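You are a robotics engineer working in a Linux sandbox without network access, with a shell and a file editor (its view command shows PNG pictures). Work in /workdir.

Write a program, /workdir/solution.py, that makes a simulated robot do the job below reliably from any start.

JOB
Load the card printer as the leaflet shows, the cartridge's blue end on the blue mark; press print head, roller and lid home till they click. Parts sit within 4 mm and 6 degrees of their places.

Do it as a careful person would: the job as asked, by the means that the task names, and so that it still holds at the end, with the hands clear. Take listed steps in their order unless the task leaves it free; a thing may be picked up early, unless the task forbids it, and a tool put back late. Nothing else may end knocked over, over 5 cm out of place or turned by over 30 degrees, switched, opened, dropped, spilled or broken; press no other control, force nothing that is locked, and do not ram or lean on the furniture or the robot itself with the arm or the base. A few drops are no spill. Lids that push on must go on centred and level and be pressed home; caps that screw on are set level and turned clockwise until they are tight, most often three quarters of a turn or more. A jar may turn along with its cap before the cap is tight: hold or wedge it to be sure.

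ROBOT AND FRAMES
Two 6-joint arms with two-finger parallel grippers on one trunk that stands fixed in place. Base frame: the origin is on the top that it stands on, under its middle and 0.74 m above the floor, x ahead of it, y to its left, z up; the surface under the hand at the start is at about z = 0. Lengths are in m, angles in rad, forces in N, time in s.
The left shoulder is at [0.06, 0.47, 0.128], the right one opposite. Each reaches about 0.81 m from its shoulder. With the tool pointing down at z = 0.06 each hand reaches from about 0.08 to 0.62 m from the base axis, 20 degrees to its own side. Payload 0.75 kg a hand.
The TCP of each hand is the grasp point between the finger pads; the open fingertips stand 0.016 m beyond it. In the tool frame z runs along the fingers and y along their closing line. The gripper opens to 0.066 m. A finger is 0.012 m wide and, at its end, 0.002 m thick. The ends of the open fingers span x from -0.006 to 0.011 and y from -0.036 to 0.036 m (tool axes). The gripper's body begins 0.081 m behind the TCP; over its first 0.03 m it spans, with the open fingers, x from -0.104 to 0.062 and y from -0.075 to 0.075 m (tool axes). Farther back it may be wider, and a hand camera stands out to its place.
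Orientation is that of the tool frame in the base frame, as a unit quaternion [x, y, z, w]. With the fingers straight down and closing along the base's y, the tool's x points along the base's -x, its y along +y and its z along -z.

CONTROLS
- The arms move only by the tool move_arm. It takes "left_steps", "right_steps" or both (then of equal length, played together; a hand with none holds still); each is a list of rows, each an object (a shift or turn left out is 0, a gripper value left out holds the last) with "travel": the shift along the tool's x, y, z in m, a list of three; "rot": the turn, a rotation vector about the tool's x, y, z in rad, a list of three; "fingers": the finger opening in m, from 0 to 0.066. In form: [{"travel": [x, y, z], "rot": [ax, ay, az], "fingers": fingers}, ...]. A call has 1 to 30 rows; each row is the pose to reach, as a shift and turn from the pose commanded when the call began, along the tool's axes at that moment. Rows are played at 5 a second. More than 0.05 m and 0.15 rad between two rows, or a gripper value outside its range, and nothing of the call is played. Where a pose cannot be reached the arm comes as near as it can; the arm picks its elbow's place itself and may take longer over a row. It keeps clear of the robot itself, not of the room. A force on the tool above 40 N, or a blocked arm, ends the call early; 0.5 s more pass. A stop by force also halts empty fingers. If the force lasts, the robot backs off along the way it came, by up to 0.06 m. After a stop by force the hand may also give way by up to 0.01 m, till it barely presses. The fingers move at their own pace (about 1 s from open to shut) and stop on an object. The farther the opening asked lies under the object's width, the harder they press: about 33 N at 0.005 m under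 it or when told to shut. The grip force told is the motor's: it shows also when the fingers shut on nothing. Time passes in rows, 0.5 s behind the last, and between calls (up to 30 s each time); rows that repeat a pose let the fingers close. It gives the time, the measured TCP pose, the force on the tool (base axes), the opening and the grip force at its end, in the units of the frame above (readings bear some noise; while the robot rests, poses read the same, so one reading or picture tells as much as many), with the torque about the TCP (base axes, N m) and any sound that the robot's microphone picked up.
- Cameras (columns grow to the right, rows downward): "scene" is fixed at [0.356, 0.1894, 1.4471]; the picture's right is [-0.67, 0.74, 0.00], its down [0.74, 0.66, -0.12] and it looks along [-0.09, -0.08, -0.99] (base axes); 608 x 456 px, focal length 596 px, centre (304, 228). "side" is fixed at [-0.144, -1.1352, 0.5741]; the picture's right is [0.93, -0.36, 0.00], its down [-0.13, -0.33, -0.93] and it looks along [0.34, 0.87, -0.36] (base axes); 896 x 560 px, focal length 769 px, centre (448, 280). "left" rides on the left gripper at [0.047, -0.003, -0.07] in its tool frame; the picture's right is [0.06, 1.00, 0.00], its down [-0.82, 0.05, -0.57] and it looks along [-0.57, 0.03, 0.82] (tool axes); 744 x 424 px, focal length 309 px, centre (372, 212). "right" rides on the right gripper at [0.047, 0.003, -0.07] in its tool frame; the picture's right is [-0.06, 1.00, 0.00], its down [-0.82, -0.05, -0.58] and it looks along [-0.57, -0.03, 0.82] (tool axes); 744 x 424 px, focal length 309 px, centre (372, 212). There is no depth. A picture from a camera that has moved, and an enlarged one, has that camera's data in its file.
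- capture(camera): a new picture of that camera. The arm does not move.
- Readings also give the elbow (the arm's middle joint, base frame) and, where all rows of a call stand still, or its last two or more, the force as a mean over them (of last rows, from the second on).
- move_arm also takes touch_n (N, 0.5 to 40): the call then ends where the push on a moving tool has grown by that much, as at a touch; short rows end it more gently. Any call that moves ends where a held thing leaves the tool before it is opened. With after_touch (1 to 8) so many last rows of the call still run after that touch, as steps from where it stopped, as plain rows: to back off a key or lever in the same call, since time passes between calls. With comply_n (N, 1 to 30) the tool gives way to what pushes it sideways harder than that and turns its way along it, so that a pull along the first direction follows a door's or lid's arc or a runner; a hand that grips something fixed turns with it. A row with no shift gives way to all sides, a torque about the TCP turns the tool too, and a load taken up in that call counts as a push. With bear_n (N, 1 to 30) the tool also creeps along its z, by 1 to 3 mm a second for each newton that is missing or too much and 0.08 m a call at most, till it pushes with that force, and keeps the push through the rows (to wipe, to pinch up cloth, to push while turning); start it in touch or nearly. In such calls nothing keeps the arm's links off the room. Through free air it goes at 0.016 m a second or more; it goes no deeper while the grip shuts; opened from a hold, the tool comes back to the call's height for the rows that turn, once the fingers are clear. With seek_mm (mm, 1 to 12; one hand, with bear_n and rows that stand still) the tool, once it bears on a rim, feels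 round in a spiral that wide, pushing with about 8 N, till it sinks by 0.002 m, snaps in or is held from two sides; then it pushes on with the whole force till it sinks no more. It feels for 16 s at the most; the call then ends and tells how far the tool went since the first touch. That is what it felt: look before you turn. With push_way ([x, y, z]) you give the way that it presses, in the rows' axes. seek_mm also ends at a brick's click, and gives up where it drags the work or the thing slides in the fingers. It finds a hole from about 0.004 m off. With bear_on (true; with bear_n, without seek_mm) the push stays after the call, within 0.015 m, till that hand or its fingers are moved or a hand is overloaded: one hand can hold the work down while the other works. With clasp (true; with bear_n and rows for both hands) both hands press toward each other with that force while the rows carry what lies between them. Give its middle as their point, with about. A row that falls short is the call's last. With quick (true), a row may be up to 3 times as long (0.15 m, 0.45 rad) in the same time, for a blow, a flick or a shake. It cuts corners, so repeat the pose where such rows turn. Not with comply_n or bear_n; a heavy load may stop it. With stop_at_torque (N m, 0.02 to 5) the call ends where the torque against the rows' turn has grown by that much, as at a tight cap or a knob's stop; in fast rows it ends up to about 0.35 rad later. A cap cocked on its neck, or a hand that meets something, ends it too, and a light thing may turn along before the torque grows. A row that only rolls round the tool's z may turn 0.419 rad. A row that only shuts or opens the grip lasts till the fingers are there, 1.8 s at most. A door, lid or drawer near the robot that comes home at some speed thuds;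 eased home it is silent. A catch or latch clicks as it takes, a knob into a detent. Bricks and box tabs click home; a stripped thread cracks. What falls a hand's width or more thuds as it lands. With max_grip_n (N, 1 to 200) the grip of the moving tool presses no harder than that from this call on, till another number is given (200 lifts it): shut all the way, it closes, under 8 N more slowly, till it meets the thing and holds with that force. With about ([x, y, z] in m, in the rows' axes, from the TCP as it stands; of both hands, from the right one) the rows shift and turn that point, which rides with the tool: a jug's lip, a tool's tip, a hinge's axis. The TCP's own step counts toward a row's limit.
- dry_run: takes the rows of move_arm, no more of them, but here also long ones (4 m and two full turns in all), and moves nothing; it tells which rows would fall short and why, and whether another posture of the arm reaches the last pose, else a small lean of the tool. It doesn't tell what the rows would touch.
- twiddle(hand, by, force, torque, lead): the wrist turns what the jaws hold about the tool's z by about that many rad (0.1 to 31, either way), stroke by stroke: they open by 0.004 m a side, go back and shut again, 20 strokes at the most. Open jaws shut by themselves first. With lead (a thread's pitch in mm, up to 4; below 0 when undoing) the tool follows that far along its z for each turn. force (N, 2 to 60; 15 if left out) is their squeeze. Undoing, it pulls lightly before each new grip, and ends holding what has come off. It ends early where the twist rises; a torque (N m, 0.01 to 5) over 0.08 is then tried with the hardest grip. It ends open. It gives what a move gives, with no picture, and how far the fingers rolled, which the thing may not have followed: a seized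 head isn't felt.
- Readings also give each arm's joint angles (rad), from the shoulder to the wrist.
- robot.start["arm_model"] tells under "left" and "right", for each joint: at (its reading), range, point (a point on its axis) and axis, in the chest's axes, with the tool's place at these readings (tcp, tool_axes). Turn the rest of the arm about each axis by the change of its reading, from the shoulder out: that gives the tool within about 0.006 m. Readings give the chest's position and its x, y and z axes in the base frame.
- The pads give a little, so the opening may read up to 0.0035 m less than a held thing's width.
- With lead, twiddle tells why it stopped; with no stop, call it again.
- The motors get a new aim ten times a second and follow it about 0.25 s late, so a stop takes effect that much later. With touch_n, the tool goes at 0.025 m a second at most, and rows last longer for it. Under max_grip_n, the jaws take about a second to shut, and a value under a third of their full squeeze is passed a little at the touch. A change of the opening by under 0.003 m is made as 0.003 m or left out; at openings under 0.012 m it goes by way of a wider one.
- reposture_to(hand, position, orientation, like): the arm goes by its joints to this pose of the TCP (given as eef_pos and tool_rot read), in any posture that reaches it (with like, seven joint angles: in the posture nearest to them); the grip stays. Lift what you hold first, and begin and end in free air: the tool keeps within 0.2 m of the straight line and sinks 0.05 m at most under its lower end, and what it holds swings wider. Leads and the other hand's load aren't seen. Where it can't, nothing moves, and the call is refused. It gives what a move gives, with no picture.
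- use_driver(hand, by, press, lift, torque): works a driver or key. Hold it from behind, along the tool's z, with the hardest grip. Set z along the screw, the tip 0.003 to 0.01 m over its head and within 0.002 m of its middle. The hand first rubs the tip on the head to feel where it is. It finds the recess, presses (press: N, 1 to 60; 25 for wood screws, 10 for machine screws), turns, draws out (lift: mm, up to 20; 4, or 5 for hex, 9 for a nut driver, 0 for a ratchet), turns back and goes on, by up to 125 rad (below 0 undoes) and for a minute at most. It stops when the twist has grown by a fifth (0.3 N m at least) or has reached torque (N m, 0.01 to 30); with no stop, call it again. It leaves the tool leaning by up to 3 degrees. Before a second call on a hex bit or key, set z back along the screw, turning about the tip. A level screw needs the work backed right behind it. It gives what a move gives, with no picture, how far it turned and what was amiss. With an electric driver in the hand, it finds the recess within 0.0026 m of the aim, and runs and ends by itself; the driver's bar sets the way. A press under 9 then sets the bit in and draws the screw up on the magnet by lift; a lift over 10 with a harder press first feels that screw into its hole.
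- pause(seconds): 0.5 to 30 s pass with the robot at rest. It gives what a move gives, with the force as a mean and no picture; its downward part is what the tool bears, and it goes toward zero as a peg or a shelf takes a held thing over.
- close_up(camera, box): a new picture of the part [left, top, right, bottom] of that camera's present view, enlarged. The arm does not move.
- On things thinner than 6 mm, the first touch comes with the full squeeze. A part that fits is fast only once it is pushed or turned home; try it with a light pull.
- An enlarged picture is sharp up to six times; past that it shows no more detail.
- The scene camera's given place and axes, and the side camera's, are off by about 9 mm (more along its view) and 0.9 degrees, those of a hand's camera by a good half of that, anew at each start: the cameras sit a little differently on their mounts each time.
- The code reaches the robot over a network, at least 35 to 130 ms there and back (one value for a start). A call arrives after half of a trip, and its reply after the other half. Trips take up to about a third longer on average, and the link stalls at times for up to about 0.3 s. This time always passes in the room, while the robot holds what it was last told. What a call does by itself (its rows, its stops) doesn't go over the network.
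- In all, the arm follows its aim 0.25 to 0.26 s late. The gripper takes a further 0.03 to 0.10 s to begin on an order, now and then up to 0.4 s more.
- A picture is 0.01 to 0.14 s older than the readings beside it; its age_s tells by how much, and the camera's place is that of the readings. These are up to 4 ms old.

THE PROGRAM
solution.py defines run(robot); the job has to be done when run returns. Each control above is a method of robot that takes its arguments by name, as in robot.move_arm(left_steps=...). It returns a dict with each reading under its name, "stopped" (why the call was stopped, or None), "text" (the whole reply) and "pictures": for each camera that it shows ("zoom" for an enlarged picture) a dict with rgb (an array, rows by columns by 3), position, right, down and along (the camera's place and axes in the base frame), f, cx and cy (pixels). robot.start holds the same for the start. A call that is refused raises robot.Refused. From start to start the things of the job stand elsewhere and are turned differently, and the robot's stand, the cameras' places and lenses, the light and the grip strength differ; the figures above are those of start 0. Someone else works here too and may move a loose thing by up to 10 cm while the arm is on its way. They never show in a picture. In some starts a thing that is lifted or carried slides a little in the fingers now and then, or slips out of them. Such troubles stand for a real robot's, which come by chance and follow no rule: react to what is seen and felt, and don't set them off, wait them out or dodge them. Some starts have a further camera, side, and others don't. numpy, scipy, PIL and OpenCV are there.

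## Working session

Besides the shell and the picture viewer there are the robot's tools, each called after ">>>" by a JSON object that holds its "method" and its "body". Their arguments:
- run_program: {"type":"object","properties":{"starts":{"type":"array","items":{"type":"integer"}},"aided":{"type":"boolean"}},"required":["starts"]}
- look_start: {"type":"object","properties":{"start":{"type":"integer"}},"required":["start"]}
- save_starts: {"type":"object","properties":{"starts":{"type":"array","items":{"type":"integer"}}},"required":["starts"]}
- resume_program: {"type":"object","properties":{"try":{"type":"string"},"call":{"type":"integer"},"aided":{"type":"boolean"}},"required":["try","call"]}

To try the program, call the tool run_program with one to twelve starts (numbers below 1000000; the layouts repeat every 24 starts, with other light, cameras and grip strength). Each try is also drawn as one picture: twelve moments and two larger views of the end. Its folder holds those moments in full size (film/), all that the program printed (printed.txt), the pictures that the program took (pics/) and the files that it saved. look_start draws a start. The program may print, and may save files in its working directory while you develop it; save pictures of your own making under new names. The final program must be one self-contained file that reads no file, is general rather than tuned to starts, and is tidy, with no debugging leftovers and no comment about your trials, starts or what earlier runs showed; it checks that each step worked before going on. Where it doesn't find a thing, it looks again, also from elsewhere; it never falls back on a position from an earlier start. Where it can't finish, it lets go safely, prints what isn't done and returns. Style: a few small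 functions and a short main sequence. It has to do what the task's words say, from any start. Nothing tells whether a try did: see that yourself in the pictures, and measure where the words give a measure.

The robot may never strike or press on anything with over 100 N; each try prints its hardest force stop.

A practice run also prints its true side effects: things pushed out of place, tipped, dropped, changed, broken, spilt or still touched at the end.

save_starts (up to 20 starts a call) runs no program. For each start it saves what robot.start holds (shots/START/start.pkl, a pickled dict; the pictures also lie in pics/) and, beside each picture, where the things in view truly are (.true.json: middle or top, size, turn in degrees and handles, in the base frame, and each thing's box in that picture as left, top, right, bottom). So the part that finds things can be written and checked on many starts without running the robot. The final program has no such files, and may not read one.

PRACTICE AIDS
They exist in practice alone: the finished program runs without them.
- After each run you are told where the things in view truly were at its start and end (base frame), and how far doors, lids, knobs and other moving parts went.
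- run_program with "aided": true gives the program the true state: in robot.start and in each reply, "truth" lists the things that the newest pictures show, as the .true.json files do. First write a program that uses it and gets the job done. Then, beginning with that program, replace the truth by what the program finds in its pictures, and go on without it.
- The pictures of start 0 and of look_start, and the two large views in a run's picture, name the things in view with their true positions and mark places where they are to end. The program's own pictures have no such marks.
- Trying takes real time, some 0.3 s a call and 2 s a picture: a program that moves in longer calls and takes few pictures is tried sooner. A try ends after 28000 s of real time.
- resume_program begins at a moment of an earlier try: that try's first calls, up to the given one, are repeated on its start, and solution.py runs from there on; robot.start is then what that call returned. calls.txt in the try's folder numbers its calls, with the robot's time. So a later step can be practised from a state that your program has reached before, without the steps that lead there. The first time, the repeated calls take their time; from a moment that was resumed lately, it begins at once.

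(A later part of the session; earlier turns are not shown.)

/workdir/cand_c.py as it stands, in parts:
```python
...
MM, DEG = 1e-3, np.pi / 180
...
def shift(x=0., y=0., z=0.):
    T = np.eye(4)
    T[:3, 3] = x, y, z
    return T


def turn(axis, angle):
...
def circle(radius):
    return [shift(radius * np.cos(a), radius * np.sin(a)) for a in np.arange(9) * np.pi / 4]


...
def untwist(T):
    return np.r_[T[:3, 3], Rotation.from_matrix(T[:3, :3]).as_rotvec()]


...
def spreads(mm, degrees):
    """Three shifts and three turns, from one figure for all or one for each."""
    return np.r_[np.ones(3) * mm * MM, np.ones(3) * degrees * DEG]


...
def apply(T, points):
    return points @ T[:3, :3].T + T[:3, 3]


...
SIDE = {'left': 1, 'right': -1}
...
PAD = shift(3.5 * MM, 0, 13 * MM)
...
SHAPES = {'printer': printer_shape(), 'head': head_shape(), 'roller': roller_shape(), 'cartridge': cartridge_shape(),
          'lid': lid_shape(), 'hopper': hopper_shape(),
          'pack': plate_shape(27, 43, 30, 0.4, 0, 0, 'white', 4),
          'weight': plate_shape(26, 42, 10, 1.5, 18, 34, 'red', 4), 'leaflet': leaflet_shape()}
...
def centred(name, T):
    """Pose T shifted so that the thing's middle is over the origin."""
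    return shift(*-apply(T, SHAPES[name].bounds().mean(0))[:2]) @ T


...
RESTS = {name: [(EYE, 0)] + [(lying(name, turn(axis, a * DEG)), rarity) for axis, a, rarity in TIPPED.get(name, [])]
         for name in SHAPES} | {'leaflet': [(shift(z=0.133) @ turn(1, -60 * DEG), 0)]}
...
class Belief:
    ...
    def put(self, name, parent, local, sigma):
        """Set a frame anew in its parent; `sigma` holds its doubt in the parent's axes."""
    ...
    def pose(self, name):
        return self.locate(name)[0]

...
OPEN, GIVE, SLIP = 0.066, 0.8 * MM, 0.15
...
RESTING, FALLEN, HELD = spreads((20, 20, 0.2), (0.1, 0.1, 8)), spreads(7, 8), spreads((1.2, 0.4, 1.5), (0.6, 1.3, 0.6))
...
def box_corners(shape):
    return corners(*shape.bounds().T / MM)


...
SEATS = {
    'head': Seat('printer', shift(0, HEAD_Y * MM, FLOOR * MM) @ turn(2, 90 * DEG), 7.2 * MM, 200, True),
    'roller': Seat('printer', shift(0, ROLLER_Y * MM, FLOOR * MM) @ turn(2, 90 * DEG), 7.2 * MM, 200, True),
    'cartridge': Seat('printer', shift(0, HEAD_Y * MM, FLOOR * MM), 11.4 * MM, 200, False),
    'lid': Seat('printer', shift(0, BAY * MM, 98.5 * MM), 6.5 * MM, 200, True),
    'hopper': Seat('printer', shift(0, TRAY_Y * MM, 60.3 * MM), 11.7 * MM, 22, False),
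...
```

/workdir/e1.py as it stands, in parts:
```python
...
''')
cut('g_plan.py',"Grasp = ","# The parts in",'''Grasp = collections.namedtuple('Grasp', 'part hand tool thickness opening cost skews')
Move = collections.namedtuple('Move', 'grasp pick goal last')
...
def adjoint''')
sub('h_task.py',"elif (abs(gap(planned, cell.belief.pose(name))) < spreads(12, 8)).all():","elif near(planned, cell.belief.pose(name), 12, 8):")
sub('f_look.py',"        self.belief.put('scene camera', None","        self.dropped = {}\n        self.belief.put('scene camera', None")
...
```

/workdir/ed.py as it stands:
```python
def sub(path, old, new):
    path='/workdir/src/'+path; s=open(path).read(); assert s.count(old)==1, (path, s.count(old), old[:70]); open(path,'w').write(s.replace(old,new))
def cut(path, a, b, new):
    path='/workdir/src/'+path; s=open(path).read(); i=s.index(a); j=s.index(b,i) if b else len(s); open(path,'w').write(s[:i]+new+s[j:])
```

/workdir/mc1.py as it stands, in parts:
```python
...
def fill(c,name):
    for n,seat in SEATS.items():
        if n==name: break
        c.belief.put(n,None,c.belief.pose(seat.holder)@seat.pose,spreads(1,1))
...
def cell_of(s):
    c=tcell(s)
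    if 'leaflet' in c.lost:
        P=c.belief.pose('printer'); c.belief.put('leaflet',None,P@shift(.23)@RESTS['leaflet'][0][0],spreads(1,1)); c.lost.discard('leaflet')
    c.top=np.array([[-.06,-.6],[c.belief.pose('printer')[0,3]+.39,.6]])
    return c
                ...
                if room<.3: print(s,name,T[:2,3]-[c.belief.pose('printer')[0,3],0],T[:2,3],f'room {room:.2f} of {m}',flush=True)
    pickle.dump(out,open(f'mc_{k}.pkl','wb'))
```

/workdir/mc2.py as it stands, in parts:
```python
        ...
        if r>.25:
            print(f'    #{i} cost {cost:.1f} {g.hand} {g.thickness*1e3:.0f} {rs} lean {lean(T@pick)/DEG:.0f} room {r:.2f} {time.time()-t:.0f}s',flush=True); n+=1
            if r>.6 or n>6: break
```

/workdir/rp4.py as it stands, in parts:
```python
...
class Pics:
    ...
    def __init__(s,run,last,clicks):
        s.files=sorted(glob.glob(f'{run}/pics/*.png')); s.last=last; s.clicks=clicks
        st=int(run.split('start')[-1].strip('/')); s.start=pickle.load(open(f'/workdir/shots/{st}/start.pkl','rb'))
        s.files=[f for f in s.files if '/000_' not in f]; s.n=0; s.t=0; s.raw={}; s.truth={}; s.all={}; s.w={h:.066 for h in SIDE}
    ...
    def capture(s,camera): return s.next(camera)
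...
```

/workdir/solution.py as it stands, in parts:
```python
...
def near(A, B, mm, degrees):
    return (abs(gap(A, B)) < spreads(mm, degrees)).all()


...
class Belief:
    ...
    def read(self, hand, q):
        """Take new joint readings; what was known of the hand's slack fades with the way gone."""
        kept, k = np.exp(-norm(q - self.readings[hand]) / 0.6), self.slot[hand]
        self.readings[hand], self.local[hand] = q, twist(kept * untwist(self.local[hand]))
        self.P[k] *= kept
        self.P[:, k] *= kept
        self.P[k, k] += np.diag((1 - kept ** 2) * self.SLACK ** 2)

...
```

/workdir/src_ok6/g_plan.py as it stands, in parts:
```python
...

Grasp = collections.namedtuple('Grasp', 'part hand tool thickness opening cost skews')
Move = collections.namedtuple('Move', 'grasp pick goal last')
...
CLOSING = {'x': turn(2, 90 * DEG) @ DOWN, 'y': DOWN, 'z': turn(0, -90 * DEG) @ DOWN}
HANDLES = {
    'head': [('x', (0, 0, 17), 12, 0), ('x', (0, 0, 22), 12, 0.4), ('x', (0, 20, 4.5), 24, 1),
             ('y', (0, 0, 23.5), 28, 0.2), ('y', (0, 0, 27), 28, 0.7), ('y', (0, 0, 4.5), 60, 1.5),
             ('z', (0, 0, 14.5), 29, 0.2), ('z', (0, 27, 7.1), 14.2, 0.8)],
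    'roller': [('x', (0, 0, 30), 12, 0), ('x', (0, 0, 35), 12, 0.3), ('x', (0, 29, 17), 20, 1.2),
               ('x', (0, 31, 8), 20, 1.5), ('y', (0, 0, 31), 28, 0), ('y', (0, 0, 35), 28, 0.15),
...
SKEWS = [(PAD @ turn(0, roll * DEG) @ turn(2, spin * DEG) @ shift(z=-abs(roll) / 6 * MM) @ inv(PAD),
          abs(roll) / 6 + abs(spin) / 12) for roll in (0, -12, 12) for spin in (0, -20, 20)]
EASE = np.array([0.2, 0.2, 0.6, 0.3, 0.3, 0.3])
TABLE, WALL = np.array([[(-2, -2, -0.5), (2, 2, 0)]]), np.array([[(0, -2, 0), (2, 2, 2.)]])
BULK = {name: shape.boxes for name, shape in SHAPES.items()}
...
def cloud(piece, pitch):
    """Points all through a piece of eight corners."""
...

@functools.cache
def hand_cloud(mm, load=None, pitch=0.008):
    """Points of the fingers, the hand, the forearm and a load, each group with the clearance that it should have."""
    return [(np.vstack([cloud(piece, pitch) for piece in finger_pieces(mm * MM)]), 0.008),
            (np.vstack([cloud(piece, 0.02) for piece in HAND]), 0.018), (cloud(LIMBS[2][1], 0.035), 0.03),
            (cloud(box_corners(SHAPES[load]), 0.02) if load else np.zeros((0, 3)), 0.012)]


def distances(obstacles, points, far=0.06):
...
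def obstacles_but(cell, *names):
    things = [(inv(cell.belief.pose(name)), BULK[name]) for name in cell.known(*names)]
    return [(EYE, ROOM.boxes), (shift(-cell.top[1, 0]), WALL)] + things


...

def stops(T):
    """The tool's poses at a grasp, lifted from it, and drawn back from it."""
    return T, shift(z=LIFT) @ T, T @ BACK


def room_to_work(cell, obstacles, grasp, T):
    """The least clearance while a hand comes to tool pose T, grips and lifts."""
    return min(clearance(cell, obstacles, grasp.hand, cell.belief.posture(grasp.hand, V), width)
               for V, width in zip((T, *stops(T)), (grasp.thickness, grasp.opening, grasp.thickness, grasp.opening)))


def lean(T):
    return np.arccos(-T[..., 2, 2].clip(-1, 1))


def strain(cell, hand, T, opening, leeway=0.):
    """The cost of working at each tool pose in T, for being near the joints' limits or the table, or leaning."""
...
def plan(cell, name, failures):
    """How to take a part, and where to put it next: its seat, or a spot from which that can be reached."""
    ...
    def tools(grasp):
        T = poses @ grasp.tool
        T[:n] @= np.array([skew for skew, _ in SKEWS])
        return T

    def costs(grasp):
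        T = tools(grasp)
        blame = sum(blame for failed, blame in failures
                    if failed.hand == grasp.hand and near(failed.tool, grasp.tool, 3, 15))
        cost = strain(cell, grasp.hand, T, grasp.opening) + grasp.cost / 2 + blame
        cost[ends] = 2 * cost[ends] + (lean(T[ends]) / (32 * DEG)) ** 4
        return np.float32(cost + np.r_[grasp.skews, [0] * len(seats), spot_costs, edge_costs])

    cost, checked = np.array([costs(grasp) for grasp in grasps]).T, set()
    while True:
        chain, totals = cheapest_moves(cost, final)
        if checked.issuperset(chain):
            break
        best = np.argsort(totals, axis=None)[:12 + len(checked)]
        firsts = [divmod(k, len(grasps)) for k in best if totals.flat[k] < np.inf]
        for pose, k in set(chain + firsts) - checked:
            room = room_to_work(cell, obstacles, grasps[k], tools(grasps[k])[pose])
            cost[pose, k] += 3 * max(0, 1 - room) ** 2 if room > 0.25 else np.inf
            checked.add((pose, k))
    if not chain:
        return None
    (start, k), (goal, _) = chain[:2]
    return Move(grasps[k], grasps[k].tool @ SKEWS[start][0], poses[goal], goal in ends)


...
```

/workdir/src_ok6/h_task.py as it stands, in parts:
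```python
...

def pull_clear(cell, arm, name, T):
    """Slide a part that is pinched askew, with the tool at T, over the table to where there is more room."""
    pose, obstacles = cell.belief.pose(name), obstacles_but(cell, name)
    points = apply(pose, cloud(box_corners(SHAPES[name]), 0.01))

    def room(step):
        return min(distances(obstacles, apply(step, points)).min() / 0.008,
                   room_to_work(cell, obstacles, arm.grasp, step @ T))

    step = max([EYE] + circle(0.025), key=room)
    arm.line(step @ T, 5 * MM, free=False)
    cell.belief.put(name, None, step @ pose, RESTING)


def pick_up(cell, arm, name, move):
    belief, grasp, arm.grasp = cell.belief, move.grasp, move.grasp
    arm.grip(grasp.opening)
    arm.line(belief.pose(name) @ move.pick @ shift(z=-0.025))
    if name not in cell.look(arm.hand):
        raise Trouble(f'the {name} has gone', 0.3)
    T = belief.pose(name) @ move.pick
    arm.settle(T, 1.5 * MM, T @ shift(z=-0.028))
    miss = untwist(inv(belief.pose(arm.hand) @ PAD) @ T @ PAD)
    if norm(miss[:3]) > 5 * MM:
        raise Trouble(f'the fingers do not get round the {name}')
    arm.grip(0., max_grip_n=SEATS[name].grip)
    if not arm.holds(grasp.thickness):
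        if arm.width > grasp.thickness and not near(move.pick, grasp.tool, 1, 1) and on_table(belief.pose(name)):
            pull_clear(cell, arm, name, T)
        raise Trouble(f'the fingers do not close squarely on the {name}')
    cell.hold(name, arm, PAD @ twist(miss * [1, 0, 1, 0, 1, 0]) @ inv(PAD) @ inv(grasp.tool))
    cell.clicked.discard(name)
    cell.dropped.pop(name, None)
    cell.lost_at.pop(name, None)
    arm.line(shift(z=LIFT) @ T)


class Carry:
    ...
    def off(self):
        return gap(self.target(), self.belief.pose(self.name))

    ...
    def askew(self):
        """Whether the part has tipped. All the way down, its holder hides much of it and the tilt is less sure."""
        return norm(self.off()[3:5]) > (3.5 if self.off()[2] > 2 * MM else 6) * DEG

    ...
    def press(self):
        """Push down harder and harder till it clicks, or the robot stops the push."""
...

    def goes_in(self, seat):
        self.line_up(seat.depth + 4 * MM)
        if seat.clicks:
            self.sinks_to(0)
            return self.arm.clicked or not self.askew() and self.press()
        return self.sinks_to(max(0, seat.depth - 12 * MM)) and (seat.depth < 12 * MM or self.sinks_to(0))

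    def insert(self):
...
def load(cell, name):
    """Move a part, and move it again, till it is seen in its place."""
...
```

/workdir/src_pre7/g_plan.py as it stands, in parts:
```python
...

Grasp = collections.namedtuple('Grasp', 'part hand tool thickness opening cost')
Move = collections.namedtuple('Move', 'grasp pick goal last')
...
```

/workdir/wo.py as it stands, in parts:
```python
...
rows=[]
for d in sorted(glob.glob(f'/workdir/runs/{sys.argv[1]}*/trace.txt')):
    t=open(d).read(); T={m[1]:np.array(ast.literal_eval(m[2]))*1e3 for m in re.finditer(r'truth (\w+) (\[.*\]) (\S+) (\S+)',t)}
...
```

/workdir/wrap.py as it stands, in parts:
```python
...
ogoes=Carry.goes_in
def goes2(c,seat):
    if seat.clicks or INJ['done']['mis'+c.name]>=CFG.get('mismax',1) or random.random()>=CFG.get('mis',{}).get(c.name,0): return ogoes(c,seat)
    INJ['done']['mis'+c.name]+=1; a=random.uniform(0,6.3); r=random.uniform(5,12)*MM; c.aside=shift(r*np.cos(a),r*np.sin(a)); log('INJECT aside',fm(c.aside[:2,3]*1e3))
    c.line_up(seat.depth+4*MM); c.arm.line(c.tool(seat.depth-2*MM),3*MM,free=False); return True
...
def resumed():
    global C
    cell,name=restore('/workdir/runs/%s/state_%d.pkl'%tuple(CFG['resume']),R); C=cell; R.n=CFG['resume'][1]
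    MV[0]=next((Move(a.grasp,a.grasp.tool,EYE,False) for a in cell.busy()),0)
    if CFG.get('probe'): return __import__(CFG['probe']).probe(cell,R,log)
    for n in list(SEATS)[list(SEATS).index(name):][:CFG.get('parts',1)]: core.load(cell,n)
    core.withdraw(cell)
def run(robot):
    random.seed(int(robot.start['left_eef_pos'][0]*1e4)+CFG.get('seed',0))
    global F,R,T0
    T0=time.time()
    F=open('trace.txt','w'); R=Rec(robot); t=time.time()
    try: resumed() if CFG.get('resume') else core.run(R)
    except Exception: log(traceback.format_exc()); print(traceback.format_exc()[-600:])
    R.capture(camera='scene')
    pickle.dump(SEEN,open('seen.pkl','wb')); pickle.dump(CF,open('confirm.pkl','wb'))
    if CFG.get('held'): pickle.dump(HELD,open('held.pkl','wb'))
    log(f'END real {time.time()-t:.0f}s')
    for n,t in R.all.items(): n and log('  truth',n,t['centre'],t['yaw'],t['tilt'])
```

```bash
cd /workdir && cat > /tmp/e.py <<'EOF'
import sys; sys.path.insert(0,'/workdir')
from ed import *
sub('g_plan.py',"'part hand tool thickness opening cost skews'","'part hand tool thickness opening cost'")
sub('g_plan.py',"""          abs(roll) / 6 + abs(spin) / 12) for roll in (0, -12, 12) for spin in (0, -20, 20)]
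""","""          2 * (roll / 12) ** 2 + abs(spin / 17) ** 3)
         for roll in range(-24, 25, 12) for spin in (0, -20, 20, -30, 30, -40, 40)]
""")
cut('g_plan.py',"@functools.cache\ndef grasps_of","def stops(T)",'''def straddles(name, tool, width, margin=2.5):
    """Whether the hand, at that pose on a part and so far open, stays a margin away from it (mm)."""
    return all(distances([(tool, BULK[name])], points, 0.003).min() > (margin - 0.6) * MM
               for points, _ in hand_cloud(width, None, 0.004)[:2])


@functools.cache
def grasps_of(name):
    """All ways to take a part by a handle without touching the rest of it. Each part is the same turned half round."""
    grasps = {}
    for axis, (x, y, z), thickness, cost in HANDLES[name]:
        opening = min(round(OPEN / MM), thickness + 18)
        margin = min(2.5, (opening - thickness) / 2)
        for side, tilt, flip in itertools.product({y, -y} if x else {y}, range(0, 360, 10), (0, np.pi)):
            tool = shift(x * MM, side * MM, z * MM) @ CLOSING[axis] @ turn(1, tilt * DEG) @ turn(2, flip) @ inv(PAD)
            if all(straddles(name, tool, width, margin) for width in np.linspace(opening, thickness + 2 * margin, 3)):
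                for T, hand in itertools.product((tool, turn(2, np.pi) @ tool), SIDE):
                    grasps[(hand, *T.round(5).flat)] = Grasp(name, hand, T, thickness * MM, opening * MM, cost)
    return list(grasps.values())


''')
sub('g_plan.py',"np.r_[grasp.skews, [0] * len(seats), spot_costs, edge_costs]","np.r_[[extra for _, extra in SKEWS], [0] * len(seats), spot_costs, edge_costs]")
sub('g_plan.py',"""    cost, checked = np.array""","""    def cramp(pose, grasp):
        if pose < n and SKEWS[pose][1] and not straddles(name, grasp.tool @ SKEWS[pose][0], round(grasp.opening / MM)):
            return np.inf
        room = room_to_work(cell, obstacles, grasp, tools(grasp)[pose])
        return 3 * max(0, 1 - room) ** 2 if room > 0.25 else np.inf

    cost, checked = np.array""")
sub('g_plan.py',"""            room = room_to_work(cell, obstacles, grasps[k], tools(grasps[k])[pose])
            cost[pose, k] += 3 * max(0, 1 - room) ** 2 if room > 0.25 else np.inf
""","""            cost[pose, k] += cramp(pose, grasps[k])
""")
cut('h_task.py',"def pull_clear","def pick_up",'''def pull_clear(cell, arm, name, T):
    """Slide a part that is pinched askew, with the tool at T, over the table to where the arm has more room."""
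    local, obstacles = inv(T) @ cell.belief.pose(name), obstacles_but(cell, name)
    points = apply(local, cloud(box_corners(SHAPES[name]), 0.01))

    def cost(V):
        room = min(distances(obstacles, apply(V, points)).min() / 0.008, room_to_work(cell, obstacles, arm.grasp, V))
        return strain(cell, arm.hand, V[None], arm.width, 0.1)[0] + 4 * max(0, 2 - room) ** 2

    for _ in range(3):
        T = min([T] + [step @ T for step in circle(0.025)], key=cost)
        arm.line(T, 5 * MM, free=False)
        cell.belief.put(name, None, T @ local, RESTING)


''')
EOF
python3 /tmp/e.py && python3 -c "import dev" && cat > mc3.py <<'EOF'
from mc1 import *
import cand_c
cases=[x for k in (0,1) for x in pickle.load(open(f'mc_{k}.pkl','rb')) if x[3]<.3]
cases.append((8,'head',shift(.466,-.023,0)@turn(2,-28*DEG)@centred('head',RESTS['head'][2][0]),0,0))
class A:
    def line(s,T,*a,**k): print('        pull',T[:2,3]*1e3)
def show(c,name,m,t):
    if m is None: return print('    none')
    T=c.belief.pose(name)@m.pick
    print(f'    {m.grasp.hand} {m.grasp.thickness*1e3:.0f} skew',(untwist(inv(m.grasp.tool)@m.pick)*U)[3:].round(),f'lean {lean(T)/DEG:.0f} room {room_to_work(c,obstacles_but(c,name),m.grasp,T):.2f}','seat' if m.last else m.goal[:2,3],f'{time.time()-t:.0f}s',flush=True)
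for s,name,T,room,m in cases[int(sys.argv[1])::2]:
    c=cell_of(s); fill(c,name); c.belief.put(name,None,T,spreads(1,1)); print(s,name,T[:2,3]*1e3)
    t=time.time(); m=plan(c,name,[]); show(c,name,m,t)
    if m:
        a=A(); a.grasp=m.grasp; a.hand=m.grasp.hand; a.width=m.grasp.thickness+.005; print('        from',(T@m.pick)[:2,3]*1e3); pull_clear(c,a,name,T@m.pick)
        t=time.time(); show(c,name,plan(c,name,[]),t)
EOF
(OMP_NUM_THREADS=1 timeout 570 python3 mc3.py 0 > /tmp/m0.txt 2>&1 & OMP_NUM_THREADS=1 timeout 570 python3 mc3.py 1 > /tmp/m1.txt 2>&1; wait); cat /tmp/m0.txt /tmp/m1.txt
```

```text
0 head [436.54   6.31]
    left 60 skew [-12.  -3. -30.] lean 12 room 0.51 [0.41 0.44] 17s
        from [429.23   8.6 ]
        pull [429.23  33.6 ]
        pull [429.23  58.6 ]
        pull [429.23  83.6 ]
    left 60 skew [0. 0. 0.] lean 0 room 0.72 [0.41 0.44] 12s
8 head [453.08 -16.95]
    right 28 skew [24.  0.  0.] lean 31 room 0.47 [0.23 0.  ] 15s
        from [475.77 -36.33]
        pull [475.77 -61.33]
        pull [475.77 -86.33]
        pull [ 475.77 -111.33]
    right 28 skew [ 0. -0.  0.] lean 10 room 1.21 [0.23 0.  ] 15s
3 weight [493.57  79.72]
    left 12 skew [12. -3. 30.] lean 32 room 0.26 seat 25s
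        from [494.7   92.64]
        pull [494.7  117.64]
        pull [494.7  142.64]
        pull [477.03 160.32]
    left 36 skew [0. 0. 0.] lean 10 room 0.63 [0.17 0.04] 5s
15 head [505.27 -20.11]
    right 14 skew [ -0.   0. -30.] lean 30 room 0.34 [ 0.29 -0.38] 11s
        from [502.05 -52.07]
        pull [484.37 -69.74]
        pull [484.37 -94.74]
        pull [ 484.37 -119.74]
    right 14 skew [0. 0. 0.] lean 10 room 0.83 [ 0.29 -0.38] 15s
17 roller [490.43  75.03]
    left 22 skew [-24.  -0.   0.] lean 31 room 0.36 [0.39 0.3 ] 10s
        from [470.88 107.4 ]
        pull [470.88 132.4 ]
        pull [470.88 157.4 ]
        pull [470.88 157.4 ]
    left 22 skew [-12.  -0.   0.] lean 12 room 0.46 [0.39 0.3 ] 10s
8 head [453.76 -16.49]
    right 60 skew [ 12.   3. -30.] lean 14 room 0.34 [ 0.13 -0.26] 15s
        from [454.17 -22.18]
        pull [454.17 -47.18]
        pull [471.85 -64.86]
        pull [471.85 -89.86]
    right 14 skew [-0.  0. -0.] lean 20 room 0.39 [ 0.13 -0.26] 11s
8 head [460.57  -8.07]
    right 28 skew [24. -0.  0.] lean 26 room 0.47 [0.23 0.  ] 16s
        from [485.28 -19.29]
        pull [485.28 -44.29]
        pull [485.28 -69.29]
        pull [485.28 -94.29]
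    right 28 skew [0. 0. 0.] lean 0 room 0.72 [0.23 0.  ] 16s
8 head [464.25 -16.13]
    left 14 skew [-12.   3.  30.] lean 32 room 0.49 [0.35 0.48] 14s
        from [483.16   9.2 ]
        pull [483.16  34.2 ]
        pull [483.16  59.2 ]
        pull [483.16  84.2 ]
    left 14 skew [-12.   0.   0.] lean 23 room 0.96 [0.53 0.46] 5s
3 weight [493.54  84.63]
    left 12 skew [12. -3. 30.] lean 32 room 0.27 seat 29s
        from [494.6   97.56]
        pull [494.6  122.56]
        pull [494.6  147.56]
        pull [476.92 165.24]
    left 36 skew [0. 0. 0.] lean 10 room 0.62 [0.17 0.04] 5s
15 head [486.92  -3.15]
    right 29 skew [ 12.   3. -30.] lean 23 room 0.46 [ 0.09 -0.14] 13s
        from [473.68 -17.39]
        pull [491.36 -35.07]
        pull [491.36 -60.07]
        pull [473.68 -77.74]
    right 14 skew [12. -0. -0.] lean 16 room 0.94 [ 0.09 -0.14] 14s
17 roller [516.07  47.77]
    left 28 skew [0. 0. 0.] lean 10 room 0.27 [0.39 0.3 ] 8s
        from [479.38  46.66]
        pull [479.38  71.66]
        pull [479.38  96.66]
        pull [479.38 121.66]
    left 28 skew [0. 0. 0.] lean 0 room 0.61 [0.39 0.3 ] 8s
```

```bash
cd /workdir && cat > /tmp/e.py <<'EOF'
import sys; sys.path.insert(0,'/workdir')
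from ed import *
sub('h_task.py',"if arm.width > grasp.thickness and not near(move.pick","if arm.width > 2 * MM and not near(move.pick")
sub('h_task.py',"def goes_in(self, seat):","def goes_in(self, seat, last_try):")
sub('h_task.py',"""            return self.arm.clicked or not self.askew() and self.press()
""","""            past_rim = last_try or self.off()[2] < seat.depth - 1.5 * MM
            return self.arm.clicked or past_rim and not self.askew() and self.press()
""")
sub('h_task.py',"""        for _ in range(3):
            if self.goes_in(seat):""","""        for last_try in (False, False, True):
            if self.goes_in(seat, last_try):""")
s=open('wrap.py').read()
s=s.replace("def goes2(c,seat):","def goes2(c,seat,*a):").replace("return ogoes(c,seat)","return ogoes(c,seat,*a)")
s=s.replace("    try: resumed()","    if CFG.get('fresh'): R.start={**robot.start,'pictures':{c:R.capture(camera=c)['pictures'][c] for c in ('scene','left','right')}}\n    try: resumed()")
open('wrap.py','w').write(s)
EOF
python3 /tmp/e.py && python3 -c "import dev" && cp stub.py solution.py && echo '{"cap":5000,"held":1,"fresh":1}' > inject.json
```

```text
(no output)
```

>>> {"method": "resume_program", "body": {"try": "048_start949280", "call": 41, "aided": true}}

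```text
start 949280: the program ran to its end; ended at 1130 s after 442 calls; force stops 0; side effects: none; picture: runs/051_start949280/film.png
truly, at the start (base frame, m): ribbon cartridge middle [0.384, 0.211, 0.031], turned -18.0 degrees; card hopper middle [0.169, -0.117, 0.028], turned 91.0 degrees; blank card pack middle [0.195, 0.195, 0.015], turned -59.0 degrees; card weight middle [0.4, 0.332, 0.017], turned 16.0 degrees; print head middle [0.486, -0.078, 0.012], turned -20.0 degrees; cleaning roller middle [0.153, 0.047, 0.01], turned 15.0 degrees; printer lid middle [0.398, -0.387, 0.028], turned 169.0 degrees; card printer middle [0.355, -0.065, 0.053], turned -90.0 degrees; card printer leaflet middle [0.625, -0.045, 0.133], turned -90.0 degrees
truly, at the end (base frame, m): card hopper middle [0.355, -0.176, 0.088], turned 90.0 degrees; blank card pack middle [0.355, -0.176, 0.079], turned 90.0 degrees; card weight middle [0.357, -0.174, 0.111], turned -90.0 degrees; print head middle [0.355, 0.02, 0.075], turned 90.0 degrees; cleaning roller middle [0.355, -0.068, 0.082], turned -90.0 degrees; printer lid middle [0.355, 0.0, 0.126], turned 90.0 degrees
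```

```bash
cd /workdir && cp cand_c.py solution.py; awk '/SEATED head/{exit} 1' runs/051_start949280/trace.txt | cut -c1-170 | head -70; tail -11 runs/051_start949280/trace.txt
```

```text
[20]  look1 scene ?pri49 ?pri49 ?pri25 ?pri31 pri49/0 ?lea49 ?lea49 ?lea80 ?lea80 lea81/1 ?hea65 ?rol71 ?car73 ?car72 ?lid66 ?lid19 ?hop63 ?hop39 ?hop33 ?pac79 ?pac44 ?pa
[22]  look2 left pri51/2 rol72/1 car74/0 hop67/1 pac87/1 wei82/3 lea79/0 
[24]  look3 left pri61/3 rol70/0 car74/0 lid69/2 lea74/1 
[27]  look4 right pri53/3 rol70/14 lid71/26 hop65/4 pac77/3 
[29]  look5 right pri49/1 rol75/1 car72/0 hop64/2 wei81/2 
[31]  look6 scene pri49/0 hea64/0 rol54/2 car74/0 lid64/2 hop63/0 pac83/0 wei81/0 lea78/1 
[32] STATE
[32] PLAN head right 60 SKEW lean 14>10 (0.45 -0.01) > (0.13 -0.26) tilt 90 t=132.0
[33]   grip 66 -> 66.1 0.2N
[36]  look7 right FING60 pri53/5 hea63/1 car60/2  err (0 -1 0) tilt 108/107
[36] PICK_UP
[36]   grip 66 -> 66.1 0.1N
[38]  look8 right hea61/1 
[41]   settle (0.6 0.4 0.4 0.0 0.2 -0.1) 3 calls
[42]   MOVED head 11 mm
[43]   grip 0 -> 14.3 28.1N
[43] PULL_CLEAR
[44]   MOVED head 22 mm
[44]   touch push 0.0 lag (-2.5 4.7 0.4 0.4 -0.2 0.4) F (10 10 1)
[45]   MOVED head 27 mm
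[45]   touch push 0.0 lag (-2.3 2.7 0.7 -0.1 0.1 0.3) F (-10 -7 0)
[46]   MOVED head 24 mm
[46]   touch push 0.0 lag (-1.5 3.5 0.3 0.2 0.0 0.6) F (11 10 0)
[46] TROUBLE in pick_up : the fingers do not close squarely on the head
[46] STATE
[46] RECOVER
[47]   touch push 0.0 lag (0.3 0.3 0.1 0.0 -0.1 -0.1) F (-5 -5 1)
[48]   MOVED head 5 mm
[48]   grip 66 -> 66.1 0.1N
[49] STATE
[53]  look9 scene pri49/0 rol53/2 car74/0 lid65/1 hop63/0 pac83/0 wei81/0 lea78/1 ?hea69d0 hea70/0 
[53] DRAW_NEAR
[53]   grip 66 -> 66.1 0.1N
[56]  look10 right lea78/0 ?hea70d1 hea71/2  err (-1 -1 0) tilt 108/107
[56] PLAN head right 14  lean 17>0 (0.49 -0.08) > (0.13 -0.26) tilt 90 t=214.5
[56]   grip 66 -> 66.1 0.1N
[60]  look11 right pri44/4 ?hea71d2 hea64/5  err (-1 -1 0) tilt 108/107
[60] PICK_UP
[61]   grip 32 -> 31.9 0.0N
[63]  look12 right hea66/4 
[64]   settle (-0.4 0.3 -1.1 0.1 0.1 0.1) 1 calls
[66]   grip 0 -> 14.0 28.2N
[67] SET_DOWN
[68]  look13 right H:hea pri47/2  inhand (0.4 0.0 -1.2 0.0 0.1 0.0) ERR (2 -1 3) tilt 107/106
[71]  look14 right H:hea hop45/1  inhand (0.4 0.0 -1.2 0.0 0.1 0.0) ERR (-0 -2 4) tilt 91/90
[73]  look15 right H:hea  inhand (0.4 0.0 -1.2 0.0 0.1 0.0) ERR (-0 -2 4) tilt 90/90
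[74]   touch push 0.0 lag (-0.9 0.3 0.1 0.1 -0.1 0.7) F (-0 2 3)
[75]   touch push 0.0 lag (-0.9 0.2 0.7 0.1 -0.2 0.7) F (-1 2 2)
[76]   touch push 0.0 lag (-1.0 -0.7 0.5 0.1 -0.2 0.8) F (0 2 3)
[77]   touch push 0.0 lag (-0.9 -0.4 2.5 0.1 -0.2 0.8) F (-1 -1 12)
[77] LET_GO
[78]   touch push 0.0 lag (-0.1 -0.3 2.9 0.5 -0.1 -0.0) F (2 6 -2)
[79]   grip 32 -> 32.2 0.1N
[81]  look16 right hop51/1 ?hea73 hea75/5  err (-0 -1 0) tilt 90/90
[81] STATE
[81] PLAN head right 28  lean 40>50 (0.13 -0.26) > (0.11 0.12) tilt 0 t=304.3
[82]   grip 66 -> 66.1 0.1N
[84]  look17 right hea66/1 hop51/3  err (-2 0 1) tilt 90/90
[84] PICK_UP
[85]   grip 46 -> 45.9 0.1N
[87]  look18 right hea63/0 
[88]   settle (-0.3 -0.4 -0.5 -0.0 0.3 0.0) 1 calls
[90]   grip 0 -> 26.9 28.1N
[91] SET_DOWN
[92]  look19 right H:hea hop49/1  inhand (0.4 0.0 -0.3 0.0 0.2 0.0) ERR (-2 0 2) tilt 90/90
[95]  look20 right H:hea pac81/4  inhand (0.4 0.0 -0.3 0.0 0.2 0.0) ERR (0 -2 1) tilt 0/1
[97]  look21 right H:hea pac76/2  inhand (0.4 0.0 -0.3 0.0 0.2 0.0) ERR (1 -1 1) tilt 1/0
[98]   touch push 0.0 lag (-1.0 0.7 0.7 0.2 0.1 0.1) F (1 2 1)
[99]   touch push 0.0 lag (-1.1 0.5 -0.7 -0.0 0.2 0.2) F (0 0 3)
[100]   touch push 0.0 lag (-0.9 1.5 1.9 0.3 0.1 0.2) F (0 -2 6)
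[440] SEATED weight t=1123.7
[442] END real 915s
[442]   truth cartridge [0.355, 0.02, 0.091] -90.0 0
[442]   truth hopper [0.355, -0.176, 0.088] 90.0 0
[442]   truth pack [0.355, -0.176, 0.079] 90.0 0
[442]   truth weight [0.357, -0.174, 0.111] -90.0 0
[442]   truth head [0.355, 0.02, 0.075] 90.0 0
[442]   truth roller [0.355, -0.068, 0.082] -90.0 0
[442]   truth lid [0.355, 0.0, 0.126] 90.0 0
[442]   truth printer [0.355, -0.065, 0.053] -90.0 0
[442]   truth leaflet [0.625, -0.045, 0.133] -90.0 0
```

```bash
cd /workdir && echo '{"cap":5000,"held":1}' > inject.json && cat > mc4.py <<'EOF'
from mc1 import *
import cand_c
same=0; tt=np.zeros(2)
for s in range(int(sys.argv[1]),24,2):
    c=cell_of(s)
    for name in SEATS:
        fill(c,name); ms=[]
        for i,mod in enumerate((cand_c,core)):
            t=time.time(); ms.append(mod.plan(c,name,[])); tt[i]+=time.time()-t
        a,b=ms
        if np.allclose(a.pick,b.pick) and np.allclose(a.goal,b.goal): same+=1
        else: print(s,name,[(m.grasp.hand,m.grasp.thickness,(untwist(inv(m.grasp.tool)@m.pick)*U)[3:].round(),round(float(room_to_work(c,obstacles_but(c,name),m.grasp,c.belief.pose(name)@m.pick)),2),m.last) for m in ms],flush=True)
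    print(s,'same',same,tt,flush=True)
EOF
(OMP_NUM_THREADS=1 python3 mc4.py 0 > /tmp/m0.txt 2>&1 & OMP_NUM_THREADS=1 python3 mc4.py 1 > /tmp/m1.txt 2>&1; wait); cat /tmp/m0.txt /tmp/m1.txt
```

```text
Still running in the background as job /tmp/bash_jobs.1000/ac36f1e8519e (pid 6928).
```

```bash
cd /workdir && grep -v same /tmp/m0.txt /tmp/m1.txt; tail -qn1 /tmp/m0.txt /tmp/m1.txt; cp core.py solution.py; awk 'length>120' solution.py | wc -l; diff cand_c.py core.py
```

```text
22 same 84 [334.27 465.76]
23 same 84 [420.49 654.74]
0
1245c1245
< Grasp = collections.namedtuple('Grasp', 'part hand tool thickness opening cost skews')
---
> Grasp = collections.namedtuple('Grasp', 'part hand tool thickness opening cost')
1285c1285,1286
<           abs(roll) / 6 + abs(spin) / 12) for roll in (0, -12, 12) for spin in (0, -20, 20)]
---
>           2 * (roll / 12) ** 2 + abs(spin / 17) ** 3)
>          for roll in range(-24, 25, 12) for spin in (0, -20, 20, -30, 30, -40, 40)]
1332a1334,1339
> def straddles(name, tool, width, margin=2.5):
>     """Whether the hand, at that pose on a part and so far open, stays a margin away from it (mm)."""
>     return all(distances([(tool, BULK[name])], points, 0.003).min() > (margin - 0.6) * MM
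>                for points, _ in hand_cloud(width, None, 0.004)[:2])
> 
> 
1340,1344d1346
< 
<         def clear(T, *widths):
<             return all(distances([(T, BULK[name])], points, 0.003).min() > (margin - 0.6) * MM
<                        for mm in widths for points, _ in hand_cloud(mm, None, 0.004)[:2])
< 
1347,1348c1349
<             if clear(tool, opening, (opening + thickness) / 2 + margin, thickness + 2 * margin):
<                 skews = [extra if clear(tool @ skew, opening) else np.inf for skew, extra in SKEWS]
---
>             if all(straddles(name, tool, width, margin) for width in np.linspace(opening, thickness + 2 * margin, 3)):
1350c1351
<                     grasps[(hand, *T.round(5).flat)] = Grasp(name, hand, T, thickness * MM, opening * MM, cost, skews)
---
>                     grasps[(hand, *T.round(5).flat)] = Grasp(name, hand, T, thickness * MM, opening * MM, cost)
1456c1457,1463
<         return np.float32(cost + np.r_[grasp.skews, [0] * len(seats), spot_costs, edge_costs])
---
>         return np.float32(cost + np.r_[[extra for _, extra in SKEWS], [0] * len(seats), spot_costs, edge_costs])
> 
>     def cramp(pose, grasp):
>         if pose < n and SKEWS[pose][1] and not straddles(name, grasp.tool @ SKEWS[pose][0], round(grasp.opening / MM)):
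>             return np.inf
>         room = room_to_work(cell, obstacles, grasp, tools(grasp)[pose])
>         return 3 * max(0, 1 - room) ** 2 if room > 0.25 else np.inf
1466,1467c1473
<             room = room_to_work(cell, obstacles, grasps[k], tools(grasps[k])[pose])
<             cost[pose, k] += 3 * max(0, 1 - room) ** 2 if room > 0.25 else np.inf
---
>             cost[pose, k] += cramp(pose, grasps[k])
1655,1665c1661,1672
<     """Slide a part that is pinched askew, with the tool at T, over the table to where there is more room."""
<     pose, obstacles = cell.belief.pose(name), obstacles_but(cell, name)
<     points = apply(pose, cloud(box_corners(SHAPES[name]), 0.01))
< 
<     def room(step):
<         return min(distances(obstacles, apply(step, points)).min() / 0.008,
<                    room_to_work(cell, obstacles, arm.grasp, step @ T))
< 
<     step = max([EYE] + circle(0.025), key=room)
<     arm.line(step @ T, 5 * MM, free=False)
<     cell.belief.put(name, None, step @ pose, RESTING)
---
>     """Slide a part that is pinched askew, with the tool at T, over the table to where the arm has more room."""
>     local, obstacles = inv(T) @ cell.belief.pose(name), obstacles_but(cell, name)
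>     points = apply(local, cloud(box_corners(SHAPES[name]), 0.01))
> 
>     def cost(V):
>         room = min(distances(obstacles, apply(V, points)).min() / 0.008, room_to_work(cell, obstacles, arm.grasp, V))
>         return strain(cell, arm.hand, V[None], arm.width, 0.1)[0] + 4 * max(0, 2 - room) ** 2
> 
>     for _ in range(3):
>         T = min([T] + [step @ T for step in circle(0.025)], key=cost)
>         arm.line(T, 5 * MM, free=False)
>         cell.belief.put(name, None, T @ local, RESTING)
1681c1688
<         if arm.width > grasp.thickness and not near(move.pick, grasp.tool, 1, 1) and on_table(belief.pose(name)):
---
>         if arm.width > 2 * MM and not near(move.pick, grasp.tool, 1, 1) and on_table(belief.pose(name)):
1786c1793
<     def goes_in(self, seat):
---
>     def goes_in(self, seat, last_try):
1790c1797,1798
<             return self.arm.clicked or not self.askew() and self.press()
---
>             past_rim = last_try or self.off()[2] < seat.depth - 1.5 * MM
>             return self.arm.clicked or past_rim and not self.askew() and self.press()
1796,1797c1804,1805
<         for _ in range(3):
<             if self.goes_in(seat):
---
>         for last_try in (False, False, True):
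>             if self.goes_in(seat, last_try):
```

>>> {"method": "run_program", "body": {"starts": [696875,408639,17470,962372,519811,468469,609802], "aided": false}}

```text
start 696875: the program ran to its end; ended at 1001 s after 417 calls; force stops 0; side effects: none; picture: runs/052_start696875/film.png
truly, at the start (base frame, m): ribbon cartridge middle [0.446, 0.216, 0.031], turned 89.0 degrees; card hopper middle [0.224, -0.337, 0.028], turned -95.0 degrees; blank card pack middle [0.374, 0.412, 0.015], turned -174.0 degrees; card weight middle [0.29, 0.269, 0.017], turned 3.0 degrees; print head middle [0.603, 0.336, 0.012], turned 178.0 degrees; cleaning roller middle [0.216, 0.156, 0.01], turned -16.0 degrees; printer lid middle [0.542, -0.419, 0.028], turned -11.0 degrees; card printer middle [0.355, -0.065, 0.053], turned -90.0 degrees; card printer leaflet middle [0.621, -0.068, 0.133], turned -89.0 degrees
truly, at the end (base frame, m): ribbon cartridge middle [0.355, 0.02, 0.091], turned -90.0 degrees; card hopper middle [0.355, -0.176, 0.088], turned 90.0 degrees; blank card pack middle [0.355, -0.175, 0.079], turned -90.0 degrees; card weight middle [0.356, -0.175, 0.111], turned -90.0 degrees; print head middle [0.355, 0.02, 0.075], turned 90.0 degrees; cleaning roller middle [0.355, -0.068, 0.082], turned -90.0 degrees; printer lid middle [0.355, 0.0, 0.126], turned 90.0 degrees

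start 408639: the program ran to its end; ended at 1274 s after 460 calls; force stops 0; side effects: none; picture: runs/052_start408639/film.png
truly, at the start (base frame, m): ribbon cartridge middle [0.236, 0.31, 0.031], turned 54.0 degrees; card hopper middle [0.065, -0.251, 0.028], turned 121.0 degrees; blank card pack middle [0.206, 0.053, 0.015], turned -142.0 degrees; card weight middle [0.468, 0.193, 0.017], turned 104.0 degrees; print head middle [0.489, -0.052, 0.012], turned -154.0 degrees; cleaning roller middle [0.293, 0.177, 0.01], turned -111.0 degrees; printer lid middle [0.537, -0.42, 0.028], turned 0.0 degrees; card printer middle [0.355, -0.065, 0.053], turned -90.0 degrees; card printer leaflet middle [0.631, -0.064, 0.133], turned -91.0 degrees
truly, at the end (base frame, m): ribbon cartridge middle [0.356, 0.02, 0.091], turned -90.0 degrees; card hopper middle [0.356, -0.176, 0.088], turned -90.0 degrees; blank card pack middle [0.356, -0.175, 0.079], turned -90.0 degrees; card weight middle [0.355, -0.175, 0.111], turned 90.0 degrees; print head middle [0.355, 0.02, 0.075], turned -90.0 degrees; cleaning roller middle [0.355, -0.068, 0.082], turned -90.0 degrees; printer lid middle [0.355, 0.0, 0.126], turned 90.0 degrees

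start 17470: the program ran to its end; ended at 850 s after 383 calls; force stops 0; side effects: none; picture: runs/052_start17470/film.png
truly, at the start (base frame, m): ribbon cartridge middle [0.402, 0.19, 0.031], turned -27.0 degrees; card hopper middle [0.289, -0.443, 0.028], turned -10.0 degrees; blank card pack middle [0.147, 0.246, 0.015], turned 28.0 degrees; card weight middle [0.547, 0.276, 0.017], turned -70.0 degrees; print head middle [0.16, 0.099, 0.012], turned 77.0 degrees; cleaning roller middle [0.294, 0.308, 0.01], turned 156.0 degrees; printer lid middle [0.506, -0.422, 0.028], turned -137.0 degrees; card printer middle [0.355, -0.065, 0.053], turned -90.0 degrees; card printer leaflet middle [0.629, -0.046, 0.133], turned -89.0 degrees
truly, at the end (base frame, m): ribbon cartridge middle [0.356, 0.019, 0.091], turned -90.0 degrees; card hopper middle [0.355, -0.175, 0.088], turned -90.0 degrees; blank card pack middle [0.355, -0.176, 0.079], turned 90.0 degrees; card weight middle [0.354, -0.175, 0.111], turned -89.0 degrees; print head middle [0.355, 0.02, 0.075], turned -90.0 degrees; cleaning roller middle [0.355, -0.068, 0.082], turned 90.0 degrees; printer lid middle [0.355, 0.0, 0.126], turned -90.0 degrees

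start 962372: the program ran to its end; ended at 1220 s after 507 calls; force stops 0; side effects: none; picture: runs/052_start962372/film.png
truly, at the start (base frame, m): ribbon cartridge middle [0.583, 0.387, 0.031], turned -163.0 degrees; card hopper middle [0.189, 0.06, 0.028], turned 122.0 degrees; blank card pack middle [0.355, 0.48, 0.015], turned 40.0 degrees; card weight middle [0.158, 0.234, 0.017], turned 47.0 degrees; print head middle [0.489, 0.121, 0.012], turned 24.0 degrees; cleaning roller middle [0.414, 0.305, 0.01], turned -68.0 degrees; printer lid middle [0.371, -0.312, 0.028], turned -116.0 degrees; card printer middle [0.355, 0.035, 0.053], turned -90.0 degrees; card printer leaflet middle [0.634, 0.04, 0.133], turned -90.0 degrees
truly, at the end (base frame, m): ribbon cartridge middle [0.355, 0.12, 0.091], turned -90.0 degrees; card hopper middle [0.356, -0.076, 0.088], turned 90.0 degrees; blank card pack middle [0.356, -0.075, 0.079], turned -90.0 degrees; card weight middle [0.355, -0.077, 0.111], turned 90.0 degrees; print head middle [0.355, 0.12, 0.075], turned -90.0 degrees; cleaning roller middle [0.355, 0.032, 0.082], turned -90.0 degrees; printer lid middle [0.355, 0.1, 0.126], turned 90.0 degrees

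start 519811: the program ran to its end; ended at 1081 s after 527 calls; force stops 0; side effects: none; picture: runs/052_start519811/film.png
truly, at the start (base frame, m): ribbon cartridge middle [0.406, 0.335, 0.031], turned 56.0 degrees; card hopper middle [0.151, -0.106, 0.028], turned 150.0 degrees; blank card pack middle [0.264, 0.466, 0.015], turned 101.0 degrees; card weight middle [0.13, 0.044, 0.017], turned 68.0 degrees; print head middle [0.483, 0.189, 0.012], turned 43.0 degrees; cleaning roller middle [0.127, 0.309, 0.01], turned 127.0 degrees; printer lid middle [0.363, -0.332, 0.028], turned -166.0 degrees; card printer middle [0.355, 0.035, 0.053], turned -90.0 degrees; card printer leaflet middle [0.634, 0.04, 0.133], turned -90.0 degrees
truly, at the end (base frame, m): ribbon cartridge middle [0.356, 0.12, 0.091], turned -90.0 degrees; card hopper middle [0.355, -0.075, 0.088], turned 90.0 degrees; blank card pack middle [0.355, -0.075, 0.079], turned 90.0 degrees; card weight middle [0.357, -0.075, 0.111], turned -91.0 degrees; print head middle [0.355, 0.12, 0.075], turned -90.0 degrees; cleaning roller middle [0.355, 0.032, 0.082], turned 90.0 degrees; printer lid middle [0.355, 0.1, 0.126], turned 90.0 degrees

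start 468469: the program ran to its end; ended at 1042 s after 429 calls; force stops 0; side effects: none; picture: runs/052_start468469/film.png
truly, at the start (base frame, m): ribbon cartridge middle [0.398, 0.322, 0.031], turned 139.0 degrees; card hopper middle [0.159, -0.2, 0.028], turned -43.0 degrees; blank card pack middle [0.03, 0.14, 0.015], turned -114.0 degrees; card weight middle [0.252, 0.456, 0.017], turned -97.0 degrees; print head middle [0.19, 0.02, 0.012], turned 171.0 degrees; cleaning roller middle [0.137, 0.15, 0.01], turned -12.0 degrees; printer lid middle [0.362, -0.375, 0.028], turned 109.0 degrees; card printer middle [0.305, -0.015, 0.053], turned -90.0 degrees; card printer leaflet middle [0.56, 0.006, 0.133], turned -85.0 degrees
truly, at the end (base frame, m): ribbon cartridge middle [0.305, 0.07, 0.091], turned -90.0 degrees; card hopper middle [0.306, -0.125, 0.088], turned 90.0 degrees; blank card pack middle [0.306, -0.125, 0.079], turned 90.0 degrees; card weight middle [0.307, -0.126, 0.111], turned 90.0 degrees; print head middle [0.305, 0.07, 0.075], turned -90.0 degrees; cleaning roller middle [0.305, -0.018, 0.082], turned 90.0 degrees; printer lid middle [0.305, 0.05, 0.126], turned -90.0 degrees

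start 609802: the program ran to its end; ended at 1081 s after 512 calls; force stops 0; side effects: none; picture: runs/052_start609802/film.png
truly, at the start (base frame, m): ribbon cartridge middle [0.169, 0.242, 0.031], turned 6.0 degrees; card hopper middle [0.179, -0.085, 0.028], turned 5.0 degrees; blank card pack middle [0.218, 0.473, 0.015], turned 116.0 degrees; card weight middle [0.391, 0.292, 0.017], turned 180.0 degrees; print head middle [0.532, 0.316, 0.012], turned 167.0 degrees; cleaning roller middle [0.311, 0.388, 0.01], turned -93.0 degrees; printer lid middle [0.459, -0.331, 0.028], turned 166.0 degrees; card printer middle [0.355, 0.035, 0.053], turned -90.0 degrees; card printer leaflet middle [0.611, 0.031, 0.133], turned -89.0 degrees
truly, at the end (base frame, m): ribbon cartridge middle [0.355, 0.12, 0.091], turned -90.0 degrees; card hopper middle [0.355, -0.075, 0.088], turned 90.0 degrees; blank card pack middle [0.355, -0.075, 0.079], turned 90.0 degrees; card weight middle [0.355, -0.074, 0.111], turned -90.0 degrees; print head middle [0.355, 0.12, 0.075], turned -90.0 degrees; cleaning roller middle [0.355, 0.032, 0.082], turned 90.0 degrees; printer lid middle [0.355, 0.1, 0.126], turned 90.0 degrees
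```

```bash
cd /workdir && cp core.py cand_d.py && cat > ev.py <<'EOF'
"""ev.py RUNPREFIX: picture sequence of unaided runs; hand pictures by the fingers' state are not told apart"""
import sys,glob,itertools
for d in sorted(glob.glob(f'runs/{sys.argv[1]}*')):
    fs=[f.split('/')[-1][:-4].split('_') for f in sorted(glob.glob(d+'/pics/*.png'))]
    fs=[f for f in fs if int(f[0])>35]
    print(d[5:],repr(open(d+'/printed.txt').read()),' '.join(f'{k[0].upper()}{g[0][0]}x{len(g)}' for k,g in ((k,list(g)) for k,g in itertools.groupby(fs,lambda f:f[1]))))
EOF
python3 ev.py 052
```

```text
052_start17470 '' S038x2 L042x21 R138x15 L201x9 R235x20 L308x6 R331x11 L365x6 R393x11
052_start408639 '' S038x2 R043x21 L149x12 R206x9 L243x6 S270x1 Z271x1 L276x4 S295x1 Z296x1 L300x10 R336x33 L450x6 R479x11
052_start468469 '' S038x2 L043x47 R256x20 L338x6 R363x11 L397x6 R425x12
052_start519811 '' R036x1 S039x2 L044x52 R263x69 L479x7 R510x22
052_start609802 '' R036x1 S039x2 L043x64 R325x6 L355x9 R396x9 L431x7 R464x11 L500x6 R530x10 L564x1
052_start696875 '' S037x2 L042x27 R167x9 L203x10 R242x20 L317x6 R341x11 L376x6 R402x3 S419x1 Z420x1 L424x1 R430x11
052_start962372 '' S037x1 L041x52 R262x7 L293x9 R327x9 L359x7 R388x3 S399x1 Z400x1 R403x4 S425x1 Z426x1 R429x1 L435x6 R461x11 L495x6 R522x10 L555x1
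```

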